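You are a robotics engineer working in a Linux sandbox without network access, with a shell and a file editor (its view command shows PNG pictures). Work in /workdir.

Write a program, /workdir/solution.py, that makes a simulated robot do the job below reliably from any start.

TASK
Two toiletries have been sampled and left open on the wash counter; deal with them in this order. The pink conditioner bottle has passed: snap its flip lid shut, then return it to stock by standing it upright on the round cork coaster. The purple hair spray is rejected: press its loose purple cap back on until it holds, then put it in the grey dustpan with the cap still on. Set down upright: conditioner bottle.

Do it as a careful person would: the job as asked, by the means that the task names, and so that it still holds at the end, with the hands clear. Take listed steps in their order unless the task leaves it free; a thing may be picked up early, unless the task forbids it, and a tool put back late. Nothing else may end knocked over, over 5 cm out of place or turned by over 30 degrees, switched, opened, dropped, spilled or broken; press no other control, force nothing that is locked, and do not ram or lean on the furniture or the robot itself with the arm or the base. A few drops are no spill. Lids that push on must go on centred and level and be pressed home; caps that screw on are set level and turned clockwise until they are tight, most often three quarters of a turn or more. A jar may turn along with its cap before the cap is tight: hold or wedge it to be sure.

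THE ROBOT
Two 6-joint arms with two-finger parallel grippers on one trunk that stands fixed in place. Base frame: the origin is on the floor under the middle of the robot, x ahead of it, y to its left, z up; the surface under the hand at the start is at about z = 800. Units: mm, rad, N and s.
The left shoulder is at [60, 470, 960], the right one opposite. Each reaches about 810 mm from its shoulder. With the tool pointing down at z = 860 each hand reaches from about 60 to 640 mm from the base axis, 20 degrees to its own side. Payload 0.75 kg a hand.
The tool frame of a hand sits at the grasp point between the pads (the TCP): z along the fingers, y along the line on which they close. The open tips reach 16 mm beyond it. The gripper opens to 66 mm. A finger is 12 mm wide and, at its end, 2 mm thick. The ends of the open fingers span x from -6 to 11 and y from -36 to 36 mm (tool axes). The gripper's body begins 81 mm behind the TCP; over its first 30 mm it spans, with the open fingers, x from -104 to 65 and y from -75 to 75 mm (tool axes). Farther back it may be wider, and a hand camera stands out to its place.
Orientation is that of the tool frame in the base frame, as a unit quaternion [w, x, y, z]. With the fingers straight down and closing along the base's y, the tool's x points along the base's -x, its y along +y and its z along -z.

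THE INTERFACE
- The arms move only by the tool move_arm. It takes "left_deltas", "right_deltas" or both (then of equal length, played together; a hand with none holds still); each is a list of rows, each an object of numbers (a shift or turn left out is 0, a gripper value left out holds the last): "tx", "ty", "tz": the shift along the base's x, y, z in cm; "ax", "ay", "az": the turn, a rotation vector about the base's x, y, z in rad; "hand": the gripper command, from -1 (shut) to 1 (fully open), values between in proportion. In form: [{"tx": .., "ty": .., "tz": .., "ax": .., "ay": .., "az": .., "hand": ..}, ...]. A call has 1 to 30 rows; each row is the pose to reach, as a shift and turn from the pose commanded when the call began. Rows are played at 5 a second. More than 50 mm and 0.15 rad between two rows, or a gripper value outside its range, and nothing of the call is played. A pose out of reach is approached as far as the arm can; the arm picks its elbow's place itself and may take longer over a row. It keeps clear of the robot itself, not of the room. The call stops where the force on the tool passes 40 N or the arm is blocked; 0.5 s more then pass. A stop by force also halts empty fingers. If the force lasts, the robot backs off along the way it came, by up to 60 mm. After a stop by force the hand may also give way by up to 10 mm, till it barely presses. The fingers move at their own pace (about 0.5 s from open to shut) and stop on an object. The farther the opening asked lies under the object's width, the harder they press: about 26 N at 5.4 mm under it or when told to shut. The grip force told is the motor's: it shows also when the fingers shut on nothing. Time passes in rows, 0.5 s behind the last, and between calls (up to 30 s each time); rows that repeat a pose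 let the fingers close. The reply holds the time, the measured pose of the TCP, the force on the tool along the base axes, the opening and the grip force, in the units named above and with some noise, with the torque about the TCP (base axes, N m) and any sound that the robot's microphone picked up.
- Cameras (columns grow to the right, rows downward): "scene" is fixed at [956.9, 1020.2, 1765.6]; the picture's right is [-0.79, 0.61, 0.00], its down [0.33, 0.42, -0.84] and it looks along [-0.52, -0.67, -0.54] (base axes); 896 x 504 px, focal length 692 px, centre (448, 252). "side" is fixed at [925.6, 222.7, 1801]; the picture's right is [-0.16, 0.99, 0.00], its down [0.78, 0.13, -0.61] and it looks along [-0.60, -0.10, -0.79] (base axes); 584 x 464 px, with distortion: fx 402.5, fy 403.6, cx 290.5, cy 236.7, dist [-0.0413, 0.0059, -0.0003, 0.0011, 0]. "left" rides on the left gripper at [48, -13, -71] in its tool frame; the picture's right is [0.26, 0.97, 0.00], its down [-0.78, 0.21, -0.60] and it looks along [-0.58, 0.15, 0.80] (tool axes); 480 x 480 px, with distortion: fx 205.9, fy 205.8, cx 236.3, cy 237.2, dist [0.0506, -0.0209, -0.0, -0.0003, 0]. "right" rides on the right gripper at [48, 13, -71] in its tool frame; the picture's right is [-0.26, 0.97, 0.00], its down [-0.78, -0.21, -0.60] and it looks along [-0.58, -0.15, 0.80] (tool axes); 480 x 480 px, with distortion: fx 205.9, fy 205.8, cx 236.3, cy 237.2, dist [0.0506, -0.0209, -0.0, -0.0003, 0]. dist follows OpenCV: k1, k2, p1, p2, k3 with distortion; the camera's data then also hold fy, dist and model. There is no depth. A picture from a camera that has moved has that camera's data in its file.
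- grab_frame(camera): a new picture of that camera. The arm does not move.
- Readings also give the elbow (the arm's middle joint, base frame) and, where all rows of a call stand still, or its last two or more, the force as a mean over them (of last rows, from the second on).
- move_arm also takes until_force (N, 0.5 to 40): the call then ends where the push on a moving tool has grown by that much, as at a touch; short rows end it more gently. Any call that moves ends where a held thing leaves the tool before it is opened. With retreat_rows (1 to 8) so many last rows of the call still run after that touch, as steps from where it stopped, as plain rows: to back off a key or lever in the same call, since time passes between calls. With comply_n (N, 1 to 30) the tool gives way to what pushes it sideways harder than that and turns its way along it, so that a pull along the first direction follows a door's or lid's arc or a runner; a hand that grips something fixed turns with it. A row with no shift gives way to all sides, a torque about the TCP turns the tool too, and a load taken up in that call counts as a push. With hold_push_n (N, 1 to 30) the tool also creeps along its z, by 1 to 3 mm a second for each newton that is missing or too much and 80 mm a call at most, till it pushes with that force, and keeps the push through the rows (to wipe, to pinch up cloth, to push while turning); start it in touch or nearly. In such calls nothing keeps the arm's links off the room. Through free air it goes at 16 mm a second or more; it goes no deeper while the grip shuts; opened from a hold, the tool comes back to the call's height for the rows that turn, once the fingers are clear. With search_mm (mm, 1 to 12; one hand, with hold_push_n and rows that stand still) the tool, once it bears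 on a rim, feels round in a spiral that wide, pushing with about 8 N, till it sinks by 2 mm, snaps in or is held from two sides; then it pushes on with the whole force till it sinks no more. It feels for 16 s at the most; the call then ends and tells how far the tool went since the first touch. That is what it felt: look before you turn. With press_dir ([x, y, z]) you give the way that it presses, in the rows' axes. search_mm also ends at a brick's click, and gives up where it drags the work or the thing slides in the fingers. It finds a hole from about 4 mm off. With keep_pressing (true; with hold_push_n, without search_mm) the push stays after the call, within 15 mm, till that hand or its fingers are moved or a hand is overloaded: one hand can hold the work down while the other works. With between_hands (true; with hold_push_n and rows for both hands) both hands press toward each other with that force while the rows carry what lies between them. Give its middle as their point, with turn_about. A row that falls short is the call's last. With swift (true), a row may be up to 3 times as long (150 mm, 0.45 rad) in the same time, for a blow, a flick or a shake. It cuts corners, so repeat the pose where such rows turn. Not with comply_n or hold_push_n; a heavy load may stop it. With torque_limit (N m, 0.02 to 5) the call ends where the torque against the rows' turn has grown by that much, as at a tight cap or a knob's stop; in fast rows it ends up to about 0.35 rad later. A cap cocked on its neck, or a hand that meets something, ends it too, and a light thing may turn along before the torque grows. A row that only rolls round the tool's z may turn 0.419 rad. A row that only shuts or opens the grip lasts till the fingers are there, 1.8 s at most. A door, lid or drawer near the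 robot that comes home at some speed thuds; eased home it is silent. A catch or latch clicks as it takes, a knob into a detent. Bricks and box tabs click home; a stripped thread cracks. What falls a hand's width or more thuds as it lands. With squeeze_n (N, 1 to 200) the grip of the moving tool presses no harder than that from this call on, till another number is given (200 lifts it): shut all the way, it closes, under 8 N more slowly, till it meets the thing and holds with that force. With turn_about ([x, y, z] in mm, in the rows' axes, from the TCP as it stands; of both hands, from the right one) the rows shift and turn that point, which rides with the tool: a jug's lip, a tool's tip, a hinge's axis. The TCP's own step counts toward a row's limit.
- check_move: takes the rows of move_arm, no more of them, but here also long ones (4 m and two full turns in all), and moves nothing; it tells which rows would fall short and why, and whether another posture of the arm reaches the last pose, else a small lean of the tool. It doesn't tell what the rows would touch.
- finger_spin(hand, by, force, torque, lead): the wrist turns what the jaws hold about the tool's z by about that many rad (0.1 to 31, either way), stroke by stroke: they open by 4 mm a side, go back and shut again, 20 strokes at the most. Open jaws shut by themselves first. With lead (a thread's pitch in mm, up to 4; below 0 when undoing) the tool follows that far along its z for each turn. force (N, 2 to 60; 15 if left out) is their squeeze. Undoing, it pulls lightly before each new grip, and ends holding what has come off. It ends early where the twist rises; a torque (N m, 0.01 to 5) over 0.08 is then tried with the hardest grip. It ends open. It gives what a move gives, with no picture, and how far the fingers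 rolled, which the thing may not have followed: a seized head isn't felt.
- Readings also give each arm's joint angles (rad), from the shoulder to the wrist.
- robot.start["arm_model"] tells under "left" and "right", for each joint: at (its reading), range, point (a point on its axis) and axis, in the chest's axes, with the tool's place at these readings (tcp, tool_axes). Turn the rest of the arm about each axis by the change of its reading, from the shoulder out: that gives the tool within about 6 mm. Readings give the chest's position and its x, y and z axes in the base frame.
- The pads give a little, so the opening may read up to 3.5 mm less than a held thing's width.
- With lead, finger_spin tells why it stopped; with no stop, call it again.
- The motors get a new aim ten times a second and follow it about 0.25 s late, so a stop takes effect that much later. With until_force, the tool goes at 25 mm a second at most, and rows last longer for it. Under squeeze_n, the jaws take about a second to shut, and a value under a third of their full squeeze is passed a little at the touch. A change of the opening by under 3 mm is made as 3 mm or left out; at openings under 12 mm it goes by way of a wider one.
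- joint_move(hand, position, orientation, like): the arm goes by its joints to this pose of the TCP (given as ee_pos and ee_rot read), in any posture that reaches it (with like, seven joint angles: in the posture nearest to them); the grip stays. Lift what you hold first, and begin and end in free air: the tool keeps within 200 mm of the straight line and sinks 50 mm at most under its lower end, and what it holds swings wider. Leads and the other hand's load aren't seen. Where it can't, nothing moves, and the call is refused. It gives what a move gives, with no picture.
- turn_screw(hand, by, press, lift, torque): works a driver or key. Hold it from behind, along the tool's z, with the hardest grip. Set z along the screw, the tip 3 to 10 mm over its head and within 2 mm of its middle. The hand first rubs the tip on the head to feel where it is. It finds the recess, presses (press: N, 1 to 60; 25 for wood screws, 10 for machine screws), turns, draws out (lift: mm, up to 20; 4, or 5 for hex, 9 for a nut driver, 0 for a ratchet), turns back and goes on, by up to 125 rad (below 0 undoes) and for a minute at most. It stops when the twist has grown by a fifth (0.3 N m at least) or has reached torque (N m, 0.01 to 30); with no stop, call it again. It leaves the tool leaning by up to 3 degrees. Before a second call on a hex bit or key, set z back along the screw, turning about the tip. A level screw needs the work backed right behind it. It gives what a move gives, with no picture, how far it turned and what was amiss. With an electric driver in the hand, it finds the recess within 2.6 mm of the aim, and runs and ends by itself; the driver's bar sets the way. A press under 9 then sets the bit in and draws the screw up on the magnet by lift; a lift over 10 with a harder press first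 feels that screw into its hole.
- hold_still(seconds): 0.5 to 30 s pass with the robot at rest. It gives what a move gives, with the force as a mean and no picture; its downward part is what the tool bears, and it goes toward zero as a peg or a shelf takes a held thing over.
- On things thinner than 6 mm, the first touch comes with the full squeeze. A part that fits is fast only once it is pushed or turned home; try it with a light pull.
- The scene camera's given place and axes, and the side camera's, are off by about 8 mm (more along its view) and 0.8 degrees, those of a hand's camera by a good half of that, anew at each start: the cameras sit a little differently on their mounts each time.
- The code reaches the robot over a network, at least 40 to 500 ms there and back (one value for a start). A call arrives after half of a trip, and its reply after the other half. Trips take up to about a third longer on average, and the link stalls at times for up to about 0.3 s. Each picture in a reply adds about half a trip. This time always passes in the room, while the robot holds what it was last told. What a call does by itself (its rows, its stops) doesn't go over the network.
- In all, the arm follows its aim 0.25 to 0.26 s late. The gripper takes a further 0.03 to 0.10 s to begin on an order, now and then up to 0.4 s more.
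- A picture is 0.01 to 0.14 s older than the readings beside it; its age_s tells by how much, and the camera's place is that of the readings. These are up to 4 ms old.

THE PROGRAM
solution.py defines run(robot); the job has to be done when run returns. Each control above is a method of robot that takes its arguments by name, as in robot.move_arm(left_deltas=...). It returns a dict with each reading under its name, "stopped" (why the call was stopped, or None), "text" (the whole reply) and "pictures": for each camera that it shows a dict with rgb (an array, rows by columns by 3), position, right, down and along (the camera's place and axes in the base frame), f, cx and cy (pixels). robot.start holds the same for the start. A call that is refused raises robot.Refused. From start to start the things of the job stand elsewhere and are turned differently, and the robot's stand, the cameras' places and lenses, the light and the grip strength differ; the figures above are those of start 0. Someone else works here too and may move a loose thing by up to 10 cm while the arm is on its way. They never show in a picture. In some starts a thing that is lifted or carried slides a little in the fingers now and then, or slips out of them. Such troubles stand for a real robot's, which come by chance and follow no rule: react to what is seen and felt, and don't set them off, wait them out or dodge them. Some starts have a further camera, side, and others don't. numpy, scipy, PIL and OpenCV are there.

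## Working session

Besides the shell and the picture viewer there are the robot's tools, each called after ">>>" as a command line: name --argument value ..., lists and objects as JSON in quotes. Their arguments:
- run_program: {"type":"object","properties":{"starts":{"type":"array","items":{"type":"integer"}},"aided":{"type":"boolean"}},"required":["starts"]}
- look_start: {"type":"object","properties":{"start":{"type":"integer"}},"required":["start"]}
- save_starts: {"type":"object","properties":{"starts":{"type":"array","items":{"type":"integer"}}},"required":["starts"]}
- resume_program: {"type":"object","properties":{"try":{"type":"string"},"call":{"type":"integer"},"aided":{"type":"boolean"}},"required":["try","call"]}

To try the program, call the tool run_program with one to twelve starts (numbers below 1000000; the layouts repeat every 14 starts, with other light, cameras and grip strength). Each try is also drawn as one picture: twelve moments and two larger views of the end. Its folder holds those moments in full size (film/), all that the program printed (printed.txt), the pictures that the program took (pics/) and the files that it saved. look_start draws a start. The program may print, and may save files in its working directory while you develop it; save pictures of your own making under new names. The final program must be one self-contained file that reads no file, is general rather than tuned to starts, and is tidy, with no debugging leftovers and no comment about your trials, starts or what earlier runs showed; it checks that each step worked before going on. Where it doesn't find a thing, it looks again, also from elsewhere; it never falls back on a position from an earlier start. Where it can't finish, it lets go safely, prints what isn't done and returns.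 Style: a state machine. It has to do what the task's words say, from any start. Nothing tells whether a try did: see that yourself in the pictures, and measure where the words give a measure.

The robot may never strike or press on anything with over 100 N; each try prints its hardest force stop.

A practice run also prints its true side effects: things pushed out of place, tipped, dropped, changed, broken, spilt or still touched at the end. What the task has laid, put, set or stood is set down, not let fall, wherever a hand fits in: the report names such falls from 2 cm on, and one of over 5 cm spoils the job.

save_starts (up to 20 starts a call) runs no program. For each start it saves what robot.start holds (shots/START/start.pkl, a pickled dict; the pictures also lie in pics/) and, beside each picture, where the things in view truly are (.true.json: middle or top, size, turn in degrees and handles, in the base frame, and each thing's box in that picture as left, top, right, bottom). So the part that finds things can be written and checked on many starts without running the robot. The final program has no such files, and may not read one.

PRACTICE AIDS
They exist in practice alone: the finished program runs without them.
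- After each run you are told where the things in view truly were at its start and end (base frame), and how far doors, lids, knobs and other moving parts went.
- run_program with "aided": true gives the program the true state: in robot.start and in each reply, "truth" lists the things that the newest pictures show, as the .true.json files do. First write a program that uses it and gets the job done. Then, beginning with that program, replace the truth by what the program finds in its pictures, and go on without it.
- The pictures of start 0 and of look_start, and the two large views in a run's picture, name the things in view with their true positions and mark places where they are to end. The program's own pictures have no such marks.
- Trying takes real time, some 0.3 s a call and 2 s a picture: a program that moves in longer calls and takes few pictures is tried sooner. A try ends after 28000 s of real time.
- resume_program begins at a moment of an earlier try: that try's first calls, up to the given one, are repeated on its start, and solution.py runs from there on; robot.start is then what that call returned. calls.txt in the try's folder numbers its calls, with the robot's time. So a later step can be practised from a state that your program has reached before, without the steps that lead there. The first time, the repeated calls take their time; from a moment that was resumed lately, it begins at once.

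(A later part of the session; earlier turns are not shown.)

```bash
cd /workdir; cat dev/p3_job.py
```

```text
# ---------------------------------------------------------------- the job

LOOKOUT_HEIGHT = 1100.0
CARRY_HEIGHT = 20.0
PAN_FLOOR = 5.0
AROUND = np.r_[grid([-11, 11], [-11, 11], [-11, 11]), 22 * np.eye(3), -22 * np.eye(3)]
MOST_SETBACKS = 10
MOST_VISITS = 14


def posts(thing):
    """Upright cylinders (x, y, top, radius) that cover a thing."""
    if thing.kind is DUSTPAN:
        sides = [(x, y, np.interp(x, [PAN_LIP, 35], [4, 50]), 5) for x in np.arange(-100, PAN_BACK, 12)
                 for y in (-PAN_HALF_WIDTH, PAN_HALF_WIDTH)]
        back = [(PAN_BACK - 4, y, 50, 8) for y in np.arange(-PAN_HALF_WIDTH, PAN_HALF_WIDTH + 1, 11)]
        local = sides + back + [(x, 0, 62, 11) for x in np.arange(PAN_BACK, PAN_END, 12)]
    elif thing.kind is BOTTLE:
        lid_edge = HINGE + turn([0, thing.lid, 0]) @ [-41, 0, 0]
        local = [(0, -15, 165, 24), (0, 15, 165, 24), (0, 0, 205, 24), (lid_edge[0] * 0.7, 0, lid_edge[2] + 4, 20)]
    else:
        local = [(0, 0, thing.kind.height, thing.kind.radius)]
    local = np.array(local, float)
    return np.c_[thing.point(local[:, :3]), local[:, 3]]


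def hinge_axis(bottle, arm):
    """The direction along the lid's hinge that leads away from the arm."""
    axis = heading(bottle.yaw + np.pi / 2)
    return axis if axis @ (bottle.foot - arm.shoulder) > 0 else -axis


class Job:
    """The state machine. Each state is a method that does one step and returns the next state.

    The two inspecting states look at the scene and decide what is left to do; every setback
    leads back to one of them.
    """

    def __init__(self, robot):
        self.robot = robot
        self.left, self.right = Arm(robot, "left"), Arm(robot, "right")
        self.fixed_cameras = [name for name in ("scene", "side") if name in robot.start["pictures"]]
        self.things, self.marks, self.done = {}, {}, set()
        self.picked_from = None

    def run(self):
        stages = ((self.left, self.inspect_bottle), (self.right, self.inspect_spray))
        for arm, inspect in stages:
            if not self.run_stage(arm, inspect):
                break
        steps = ("shut the conditioner's lid", "stand the conditioner on the coaster",
                 "cap the hair spray", "put the hair spray in the dustpan")
        missing = [text for key, text in zip(("lid", "coaster", "cap", "dustpan"), steps) if key not in self.done]
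        print("Not done: " + "; ".join(missing) if missing else "All done.")

    def run_stage(self, arm, inspect):
        state, visits, setbacks = inspect, Counter(), 0
        while state and setbacks <= MOST_SETBACKS and visits[state] < MOST_VISITS:
            print(state.__name__)
            visits[state] += 1
            try:
                state = state()
            except (Setback, self.robot.Refused) as trouble:
                print("setback:", trouble)
                setbacks += 1
                self.withdraw(arm)
                state = inspect
        self.withdraw(arm)
        self.attempt(self.park, arm)
        return state is None

    def attempt(self, action, *arguments):
        try:
            action(*arguments)
        except (Setback, self.robot.Refused) as trouble:
            print("setback:", trouble)

    # ------------------------------------------------------------ states: the conditioner

    def inspect_bottle(self):
        bottle = self.find(self.left, BOTTLE)
        if bottle.lid > 12 * DEG:
            self.done.discard("lid")
        if "lid" not in self.done:
            return self.tip_lid if bottle.lid > 65 * DEG else self.snap_lid
        coaster = self.find(self.left, COASTER)
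        bottle = self.things[BOTTLE.name]
        if apart(bottle.foot, coaster.foot) < 14:
            self.done.add("coaster")
            return None
        self.mark(COASTER)
        self.find(self.left, DUSTPAN)
        return self.take_bottle

    def tip_lid(self):
        """Pinch the open lid lightly and swing it past the upright; a push would tip the bottle."""
        arm = self.left

        def pinch(bottle, angle):
            along = hinge_axis(bottle, arm)
            inward = unit(bottle.lid_point(0, 0, angle) - bottle.lid_point(1, 0, angle))
            rot = np.column_stack([inward, np.cross(along, inward), along])
            return bottle.lid_point(31, LID_MIDDLE, angle) - 10 * along, rot

        def before_lid(bottle, gap):
            pos, rot = backed(pinch(bottle, bottle.lid), gap)
            return pos + 0.4 * max(gap - 45, 0) * rot[:, 0], rot

        arm.grip(32)
        bottle = self.approach(arm, BOTTLE, before_lid, (115, 45, 0))
        arm.grip(0, squeeze=3)
        if not 4 < arm.opening < 18:
            raise Setback("the fingers missed the flip lid")
        angles = np.linspace(bottle.lid, 47 * DEG, 16)[1:]
        arm.follow([pinch(bottle, angle) for angle in angles])
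        arm.grip(arm.opening + 8)
        arm.move(backed(arm.pose, 55), step=8)
        self.things[BOTTLE.name] = replace(bottle, lid=50 * DEG)
        return self.tip_lid if self.observe(arm, BOTTLE).lid > 65 * DEG else self.snap_lid

    def snap_lid(self):
        """Press the lid down with the shut fingertips until it clicks."""
        arm = self.left
        bottle = self.things[BOTTLE.name]
        arm.grip(0)
        rot = self.choose_attitude(arm, bottle.lid_point(32, 25, bottle.lid), (62, 70, 78), ignore=BOTTLE,
                                   yaw=bearing(hinge_axis(bottle, arm)), spread=20)

        def on_lid(bottle, angle, gap):
            return bottle.lid_point(27 + 5 * min(angle, 1), 9 + gap, angle) - rot @ FINGERTIP, rot

        bottle = self.approach(arm, BOTTLE, lambda seen, gap: backed(on_lid(seen, seen.lid, 14), gap), (70, 0))
        arm.heard = ""
        angles = np.linspace(bottle.lid, 0, 2 + int(abs(bottle.lid) / (7 * DEG)))
        arm.follow([on_lid(bottle, angle, 0) for angle in angles], pressing=True)
        for depth in (6, 12, 18):
            if "click" not in arm.heard:
                arm.move(on_lid(bottle, 0, -depth), step=3, pressing=True)
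        arm.move(on_lid(bottle, 0, 12), step=8)
        arm.move(backed(arm.pose, 30))
        self.things[BOTTLE.name] = replace(bottle, lid=0)
        if self.observe(arm, BOTTLE).lid > (7 if "click" in arm.heard else 2.5) * DEG:
            raise Setback("the flip lid is not shut")
        self.done.add("lid")
        return self.inspect_bottle

    def take_bottle(self):
        arm = self.left

        def grasp(bottle, gap):
            return backed((bottle.point([0, 0, 124]), tool(bearing(hinge_axis(bottle, arm)), 55 * DEG)), gap)

        self.take(arm, BOTTLE, grasp, (130, 75, 0))
        return self.stand_bottle

    def stand_bottle(self):
        arm, rot = self.left, self.left.rot
        self.deliver(arm, COASTER, lambda coaster: arm.pose_for(coaster.point([0, 0, COASTER.height]), rot))
        return self.inspect_bottle

    # ------------------------------------------------------------ states: the hair spray

    def inspect_spray(self):
        pan = self.find(self.right, DUSTPAN)
        can = self.find(self.right, CAN, CAPPED_CAN)
        if can.kind is CAN:
            self.done.discard("cap")
            self.find(self.right, CAP)
            return self.take_cap
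        self.things.pop(CAP.name, None)
        if "cap" not in self.done:
            return self.retake_cap
        x, y, _ = pan.local(can.foot)
        if abs(x) < 50 and abs(y) < 80:
            self.done.add("dustpan")
            return None
        self.mark(DUSTPAN)
        return self.take_can

    def take_cap(self):
        arm, height = self.right, 27 * UP
        rot = self.choose_attitude(arm, self.things[CAP.name].foot + height, (45, 38, 52), ignore=CAP)
        self.take(arm, CAP, lambda cap, gap: backed((cap.foot + height, rot), gap), (110, 50, 0))
        return self.fit_cap

    def fit_cap(self):
        """Lower the cap over the valve, centred and level."""
        arm = self.right
        can, pitch = self.things[CAN.name], np.arccos(-arm.rot[2, 2]) / DEG
        rot = self.choose_attitude(arm, can.foot + 160 * UP, (pitch,), ignore=CAN)

        def over(can, height):
            return arm.pose_for(can.foot + height * UP, rot)

        can = self.approach(arm, CAN, over, (190, 166, 150), tolerance=2)
        arm.heard = ""
        arm.move(over(can, CAP_SEAT), step=4, pressing=True)
        if arm.pos[2] > over(can, CAP_SEAT + 9)[0][2]:
            arm.move(over(can, 170), step=8)
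            return self.fit_cap
        return self.press_cap

    def retake_cap(self):
        """Grip a cap that lies on the can but has not been heard to snap."""
        arm, height = self.right, (CAP_SEAT + 27) * UP
        rot = self.choose_attitude(arm, self.things[CAN.name].foot + height, (45, 38, 52), ignore=CAN)
        arm.grip(OPEN)
        self.approach(arm, CAN, lambda can, gap: backed((can.foot + height, rot), gap), (110, 50, 0))
        arm.grip(0)
        arm.heard = ""
        return self.press_cap

    def press_cap(self):
        arm = self.right
        pos, rot = arm.pose
        for depth in (7, 12, 17, 22):
            if "snap" not in arm.heard:
                arm.move((pos - depth * UP, rot), step=3, pressing=True)
        arm.move((pos, rot))
        self.things[CAN.name] = replace(self.things[CAN.name], kind=CAPPED_CAN)
        self.let_go(arm)
        if "snap" not in arm.heard:
            raise Setback("the cap has not snapped on")
        self.done.add("cap")
        return self.inspect_spray

    def take_can(self):
        arm, height = self.right, 95 * UP
        rot = self.choose_attitude(arm, self.things[CAN.name].foot + height, (55, 60), ignore=CAN)
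        self.take(arm, CAN, lambda can, gap: backed((can.foot + height, rot), gap), (120, 55, 0))
        return self.bin_can

    def bin_can(self):
        arm = self.right
        pitch = np.arccos(-arm.rot[2, 2]) / DEG
        rot = self.choose_attitude(arm, self.things[DUSTPAN.name].foot + 100 * UP, (pitch,))
        self.deliver(arm, DUSTPAN, lambda pan: arm.pose_for(pan.point([0, 0, PAN_FLOOR]), rot))
        return self.inspect_spray

    # ------------------------------------------------------------ seeing

    def fixed_views(self):
        return {name: View(self.robot.grab_frame(camera=name)["pictures"][name]) for name in self.fixed_cameras}

    def note(self, arm, thing):
        arm.lean = thing.lean
        self.things[thing.kind.name] = thing
        return thing

    def find(self, arm, *kinds):
        """Find a thing of one of these kinds with the hand's camera, trying several viewpoints."""
        if arm.opening < OPEN - 3:
            arm.grip(OPEN)
        for spot, swing in self.likely_spots(arm, kinds):
            self.travel(arm, self.lookout(arm, spot, swing))
            view = arm.look()
            if kinds[0] in (COASTER, DUSTPAN):
                for tall in (thing for thing in self.things.values() if thing.kind.height > 100):
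                    view.hide(view.parts(replace(tall, lean=None)))
            found = best(search(view, kind, spot, 190) for kind in kinds)
            if found:
                return self.note(arm, best([found, measure(view, found)]))
        raise Setback(f"the {kinds[0].name} is nowhere to be seen")

    def likely_spots(self, arm, kinds):
        """Where it was last seen, where the fixed cameras show it, and then all over the counter."""
        known = self.things.get(kinds[0].name)
        if known:
            yield known.foot, 0
        hint = best(search(view, kind) for view in self.fixed_views().values() for kind in kinds)
        if hint:
            for swing in (0, 35 * DEG, -35 * DEG):
                yield hint.foot, swing
        for spot in grid([430], np.arange(-450, 400, 200), [COUNTER]):
            if apart(spot, arm.shoulder) < 750:
                yield spot, 0

    def lookout(self, arm, spot, swing):
        """A pose above everything from which the hand's camera sees a spot at a slant."""
        outward, distance = bearing(spot - arm.shoulder), apart(spot, arm.shoulder)
        back = np.clip(170, distance - 520, distance - 170)
        pos = spot - back * heading(outward + swing)
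        return np.r_[pos[:2], LOOKOUT_HEIGHT], tool(outward + swing, 15 * DEG)

    def observe(self, arm, kind):
        """Measure a thing anew from where the hand is."""
        view, known = arm.look(), self.things[kind.name]
        seen = measure(view, known)
        if seen.fit < 0.7 or not seen.sure:
            around = [measure(view, replace(known, foot=known.foot + offset)) for offset in AROUND]
            seen = best([seen, *around, search(view, known.kind, known.foot)])
            seen = seen and best([seen, measure(view, with_lid_found(view, seen) if kind is BOTTLE else seen)])
        if seen is None:
            raise Setback(f"lost sight of the {kind.name}")
        return self.note(arm, seen)

    def mark(self, kind):
        """Note where the fixed cameras show a thing, so that they can tell later if it has moved."""
        near = self.things[kind.name].foot
        self.marks[kind] = {name: search(view, kind, near, 80) for name, view in self.fixed_views().items()}

    def follow_marks(self, kind):
        """Shift a thing's known place by as much as the fixed cameras saw it move."""
        moves = []
        for name, view in self.fixed_views().items():
            before = self.marks[kind][name]
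            now = before and best([measure(view, before), search(view, kind, before.foot)])
            if now:
                moves.append((now.fit * now.colour, name, before, now))
        if not moves:
            return False
        _, name, before, now = max(moves)
        if apart(now.foot, before.foot) < 8:
            return False
        known = self.things[kind.name]
        self.things[kind.name] = replace(known, foot=known.foot + now.foot - before.foot,
                                         yaw=known.yaw + now.yaw - before.yaw)
        self.marks[kind] = dict.fromkeys(self.fixed_cameras) | {name: now}
        return True

    # ------------------------------------------------------------ moving

    def room(self, arm, poses, ignore=None):
        """The least distance from the hand and its load to the known things, over these poses."""
        near = [posts(thing) for name, thing in self.things.items()
                if thing.kind is not COASTER and not (ignore and name == ignore.name)]
        if not near:
            return np.inf
        x, y, top, radius = np.concatenate(near).T
        least, outer = np.inf, arm.outer_points()
        for pos, rot in poses:
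            points = (pos + outer @ rot.T)[:, :, None]
            aside, above = np.hypot(points[:, 0] - x, points[:, 1] - y) - radius, points[:, 2] - top
            least = min(least, np.maximum(aside, above).min())
        return least

    def choose_attitude(self, arm, point, pitches, ignore=None, yaw=None, spread=110):
        """The orientation in which the hand comes to a point with most room and least strain."""
        yaw = bearing(point - arm.shoulder) if yaw is None else yaw
        options = []
        for swing, pitch in grid(np.arange(-spread, spread + 1, 10), pitches):
            rot = tool(yaw + swing * DEG, pitch * DEG)
            poses = [backed((point, rot), gap) for gap in ((0,) if arm.load else (110, 55, 0))]
            cost = (0.1 * abs(swing) + 0.3 * abs(pitch - pitches[0]) + max(arm.strain(*pose) for pose in poses)
                    + 2 * np.linalg.norm(rotvec(rot @ arm.rot.T)) - min(self.room(arm, poses, ignore), 35))
            options.append((cost, poses))
        for _, poses in sorted(options, key=lambda option: option[0])[:8]:
            if arm.reaches(poses):
                return poses[0][1]
        raise Setback(f"the {arm.side} hand cannot get there")

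    def route(self, arm, goal, detours=()):
        """The poses to pass: straight, by a detour, or over the top, whichever first has room."""
        wanted = min(20, self.room(arm, [arm.pose, goal])) - 3
        overhead = [[(np.r_[pos[:2], max(pos[2], height)], rot) for pos, rot in (arm.pose, goal)]
                    for height in np.arange(max(arm.pos[2], goal[0][2]), LOOKOUT_HEIGHT + 40, 30)]
        options = []
        for vias in [[], *detours, *overhead]:
            stops = [arm.pose, *vias, goal]
            if any(np.linalg.norm(arm.wrist(*via)) > 590 for via in vias):
                continue
            room = self.room(arm, [pose for leg in zip(stops, stops[1:]) for pose in line(*leg, 12)])
            options.append((min(room, wanted), stops))
            if room >= wanted:
                break
        return max(options, key=lambda option: option[0])[1]

    def travel(self, arm, goal):
        stops = self.route(arm, goal)
        arm.follow([pose for leg in zip(stops, stops[1:]) for pose in line(*leg, 20 if arm.load else 30)])

    def approach(self, arm, kind, plan, gaps, tolerance=3.5):
        """Go to plan(thing, gap) for each gap in turn, measuring the thing anew at every stop."""
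        thing = self.things[kind.name]
        self.travel(arm, plan(thing, gaps[0]))
        for gap, next_gap in zip(gaps, [*gaps[1:], None]):
            allowed = 15 if gap == gaps[0] else 2 * tolerance if next_gap is not None else tolerance
            for tries in range(4):
                thing = self.observe(arm, kind)
                miss = np.linalg.norm(plan(thing, gap)[0] - arm.pos)
                if miss < allowed * (1 + tries / 3):
                    break
                if miss > (45 if gap == gaps[0] else 20):
                    raise Setback(f"the {kind.name} has moved")
                arm.move(plan(thing, gap), step=8)
            else:
                raise Setback(f"the hand does not settle at the {kind.name}")
            if next_gap is not None:
                arm.move(plan(thing, next_gap), step=12)
        return thing

    def take(self, arm, kind, plan, gaps):
        """Grip a thing, lift it a little and make sure that it came along."""
        if arm.opening < OPEN - 3:
            arm.grip(OPEN)
        thing = self.approach(arm, kind, plan, gaps)
        arm.grip(0)
        if not 36 < arm.opening < 52:
            raise Setback(f"the fingers missed the {kind.name}")
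        arm.hold(replace(thing, foot=np.r_[arm.pos[:2] + (thing.foot - arm.pos)[:2], thing.foot[2]]))
        self.picked_from = self.things.pop(kind.name).foot
        arm.shift(CARRY_HEIGHT * UP, step=7)
        arm.look()

    def deliver(self, arm, kind, plan):
        """Carry the load low, round the dustpan's walls, and set it down at plan(thing)."""
        for _ in range(8):
            moved = self.follow_marks(kind)
            pos, rot = plan(self.things[kind.name])
            hover = pos + 14 * UP, rot
            if not moved and apart(arm.pos, pos) < 12:
                return self.set_down(arm, lambda: plan(self.things[kind.name]))
            arm.move(self.route(arm, hover, self.detours(arm, hover))[1], step=14)
            arm.look()
        raise Setback(f"the load did not get to the {kind.name}")

    def detours(self, arm, goal):
        """Ways for a low load round the dustpan's handle, and in over its lip."""
        pan = self.things[DUSTPAN.name]
        side = np.sign(pan.local(arm.pos)[1])
        beyond, before = PAN_END + 62, PAN_LIP - 20
        ways = [[(beyond, -side * 45)], [(beyond, side * 45), (beyond, -side * 45)],
                [(before, side * 40)], [(before - 30, side * (PAN_HALF_WIDTH + 40)), (before - 30, side * 40)]]
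        return [[(np.r_[pan.point([x, y, 0])[:2], max(arm.pos[2], goal[0][2])], goal[1]) for x, y in way]
                for way in ways]

    def set_down(self, arm, plan):
        """Lower the load to plan() and on until the surface bears it, then let go."""
        pos, rot = plan()
        for depth in (7, 14, 21, 28):
            arm.move((pos - depth * UP, rot), step=4, pressing=True)
            if arm.pos[2] > pos[2] - depth + 3.5:
                break
        else:
            raise Setback("nothing bears the load")
        arm.move((arm.pos, rot))
        self.things[arm.load[0].kind.name] = arm.held()
        self.let_go(arm)

    def let_go(self, arm):
        arm.load = None
        arm.grip(OPEN)
        arm.move(backed(arm.pose, 90), step=14)

    def withdraw(self, arm):
        """Put back what the hand holds and draw it out of the work."""
        if arm.load and arm.opening > 30:
            self.attempt(self.put_back, arm)
        arm.load = None
        if arm.pos[2] < LOOKOUT_HEIGHT - 30:
            arm.grip(OPEN if arm.opening > 35 else arm.opening + 8)
            self.attempt(arm.move, backed(arm.pose, 70), 14)

    def put_back(self, arm):
        pos, rot = arm.pose_for(self.picked_from, arm.rot)
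        self.travel(arm, (pos + 14 * UP, rot))
        self.set_down(arm, lambda: (pos, rot))

    def park(self, arm):
        self.travel(arm, (arm.shoulder + [250, 0, 180], tool(0, 0)))


def best(matches):
    return max((m for m in matches if m and m.sure), key=lambda m: m.fit * m.colour, default=None)


def run(robot):
    Job(robot).run()
```

```bash
cd /workdir; cat dev/p4_debug.py; cat dev/data.py; ls dev runs
```

```text
# ================= DEBUG TAIL (development only) =================
import pickle as _pk, time as _time
np.set_printoptions(precision=1, suppress=True, linewidth=200)
class _Proxy:
    def __init__(s, r):
        s._r = r; s.start = r.start; s.Refused = r.Refused; s.n = 0; s.T = {}; s.log = [('start', {}, r.start, r.start)]; s.last = r.start; s.upd(r.start)
    def upd(s, r):
        for t in r.get('truth') or []: s.T[t['name'] + ('_top' if 'top' in t else '')] = t
    def __getattr__(s, name):
        def f(**k):
            r = getattr(s._r, name)(**k); s.n += 1; s.upd(r)
            if 'clock' in r: s.last = r
            s.log.append((name, k, r, s.last))
            if r.get('heard') or r.get('stopped'): print('     !!', s.n, r.get('heard'), r.get('stopped'))
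            if name == 'check_move' and any('short' in x for x in r if x != 'text'): print('     check', r['text'][:200])
            return r
        return f
_P = None; _shots = []; _dump = []
_TN = {'conditioner bottle': ('conditioner bottle', 97.5), 'purple cap': ('lid', 21.5), 'hair spray': ('hair spray can', 77), 'coaster': ('coaster', 3), 'dustpan': ('dustpan_top', 5)}
def _truth(th):
    n, h = _TN[th.kind.name]; t = _P.T.get(n)
    if not t: return ''
    c = np.array(t.get('centre', t.get('top')))
    s = 'true %s err %s tilt %s' % (c, th.foot + h * UP - c, t.get('tilt'))
    if th.kind is BOTTLE: s += ' yaw %.0f lid %s' % (t['yaw'] + 90, _P.T.get('conditioner bottle flip lid', {}).get('now'))
    return s
def _desc(th):
    return '%s%s %s yaw %.0f lid %.1f lean %s fit %.2f col %.2f' % (th.kind.name, '+cap' * (th.kind is CAPPED_CAN), th.foot, th.yaw / DEG, th.lid / DEG, th.lean / DEG, th.fit, th.colour)
def _overlay(view, th, label):
    im = np.ascontiguousarray(np.uint8(255 * (np.clip(view.rgb, 0, 255) / 255.) ** .7))
    if th is not None:
        for part in view.parts(th): cv2.polylines(im, [cv2.convexHull(np.int32(view.project(part) * 8))], True, (0, 255, 0) if th.sure else (255, 0, 0), 1, cv2.LINE_AA, 3)
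    cv2.putText(im, label, (4, 474), 0, .7, (255, 255, 0), 2)
    _shots.append(cv2.resize(im, (320, 320), interpolation=cv2.INTER_AREA))
_look = Arm.look
def _l(s):
    f = s.mount_fit; s.view = v = _look(s)
    if s.mount_fit != f: print('     mount', s.side, s.mount, round(s.mount_fit, 2))
    return v
Arm.look = _l
_note = Job.note
def _n(s, arm, th):
    print('   %3d see' % _P.n, _desc(th), _truth(th)); _overlay(arm.view, th, '%d' % _P.n)
    return _note(s, arm, th)
Job.note = _n
_obs = Job.observe
def _o(s, arm, kind, *a, **k):
    try: return _obs(s, arm, kind, *a, **k)
    except Setback:
        if kind.name in s.things and hasattr(arm, 'view'):
            m = measure(arm.view, s.things[kind.name]); print('   %3d LOST' % _P.n, _desc(m), _truth(m)); _overlay(arm.view, m, '%d lost' % _P.n)
        raise
Job.observe = _o
_cl = Arm.check_load
def _c(s, view):
    old = s.load
    try: _cl(s, view)
    except Setback:
        m = measure(view, s.held(), slack=4, held=True); print('   %3d LOAD?' % _P.n, _desc(m), _truth(m)); _overlay(view, m, '%d load?' % _P.n); raise
    h = s.held(); print('   %3d held' % _P.n, _desc(h), 'in hand', s.load[1], 'd', s.load[1] - old[1], _truth(h)); _overlay(view, h, '%d held' % _P.n)
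Arm.check_load = _c
_play = Arm.play
def _p(s, path, pressing):
    p0 = s.pos
    try: _play(s, path, pressing)
    finally:
        z = s.rot[:, 2]
        print('   %3d %s %s' % (_P.n, s.side[0], 'press' if pressing else 'move'), s.pos - p0, 'to', s.pos, 'yaw %.0f pitch %.0f' % (bearing(z) / DEG, np.arccos(-z[2]) / DEG), 'err', s.pos - path[-1][0], rotvec(s.rot @ path[-1][1].T) / DEG, 'F', _P.last[s.side + '_force'], 'op', s.opening, 't', _P.last['clock'])
Arm.play = _p
_grip = Arm.grip
def _g(s, *a, **k):
    _grip(s, *a, **k); print('   %3d grip' % _P.n, a, k, s.opening)
Arm.grip = _g
_fm = Job.follow_marks
def _f(s, kind):
    r = _fm(s, kind); print('   %3d marks' % _P.n, r, {k: v and (v.foot[:2], round(v.fit, 2)) for k, v in s.marks[kind].items()}); return r
Job.follow_marks = _f
MOST_SETBACKS = 3
def run(robot):
    global _P
    _P = _Proxy(robot); t0 = _time.time()
    try: Job(_P).run()
    finally:
        print('calls', _P.n, 'clock', _P.last['clock'], 'real', round(_time.time() - t0))
        _pk.dump(_P.log, open('log.pkl', 'wb'))
        for k in range(0, len(_shots), 30):
            ims = _shots[k:k + 30]; ims += [ims[0] * 0] * (-len(ims) % 6)
            cv2.imwrite('seen%d.jpg' % (k // 30), np.vstack([np.hstack(ims[i:i + 6]) for i in range(0, len(ims), 6)])[..., ::-1])
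import pickle,glob,json,numpy as np,cv2,sys
from scipy.spatial.transform import Rotation as Rot
np.set_printoptions(precision=2,suppress=True,linewidth=170)
def tcp(r,side):
    w,x,y,z=r[side+'_ee_rot']; return np.array(r[side+'_ee_pos'],float),Rot.from_quat([x,y,z,w]).as_matrix(),r[side+'_opening']
def shot(s): return pickle.load(open(f'/workdir/shots/{s}/start.pkl','rb'))
def logged(run,cam):
    log=pickle.load(open(f'/workdir/runs/{run}/log.pkl','rb')); out=[]; T={}
    for i,e in enumerate(log):
        for t in e[2].get('truth') or []: T[t['name']+('_top' if 'top' in t else '')]=t
        if cam in (e[2].get('pictures') or {}): out.append((i,e[2]['pictures'][cam],e[3],dict(T)))
    return out
def show(view,lines,k=2,box=None,gamma=.7,col=(0,255,0)):
    im=np.uint8(255*(np.clip(view.rgb,0,255)/255.)**gamma)
    x0,y0,x1,y1=box or (0,0,im.shape[1],im.shape[0])
    im=cv2.warpAffine(im,np.array([[k,0,(.5-x0)*k-.5],[0,k,(.5-y0)*k-.5]]),(int((x1-x0)*k),int((y1-y0)*k)),flags=cv2.INTER_CUBIC)
    for L in lines:
        for p in L.at: cv2.circle(im,tuple(int(v) for v in ((p-[x0,y0]+.5)*k-.5)*16),14,col,-1,cv2.LINE_AA,4)
    return im
dev:
__pycache__
a1.py
a2.py
a3.py
bot.py
build.sh
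cam.py
data.py
f1.py
f2.py
f3.py
f4.py
fr.py
fr2.py
g1.py
g2.py
g3.py
g4.py
g5.py
g6.py
kin.py
m0.png
m1.png
m2.png
motion.py
p1_old.py
p1_vision.py
p2_motion.py
p3_job.py
p4_debug.py
s.png
s1.png
s2.png
sheet.py
t1.py
truth.py
v1.py
vis.py

runs:
002_start0
003_start0
004_start0
005_start0
005_start3
005_start5
005_start8
006_start0
007_start0
008_start0
009_start0
012_start0
013_start0
```

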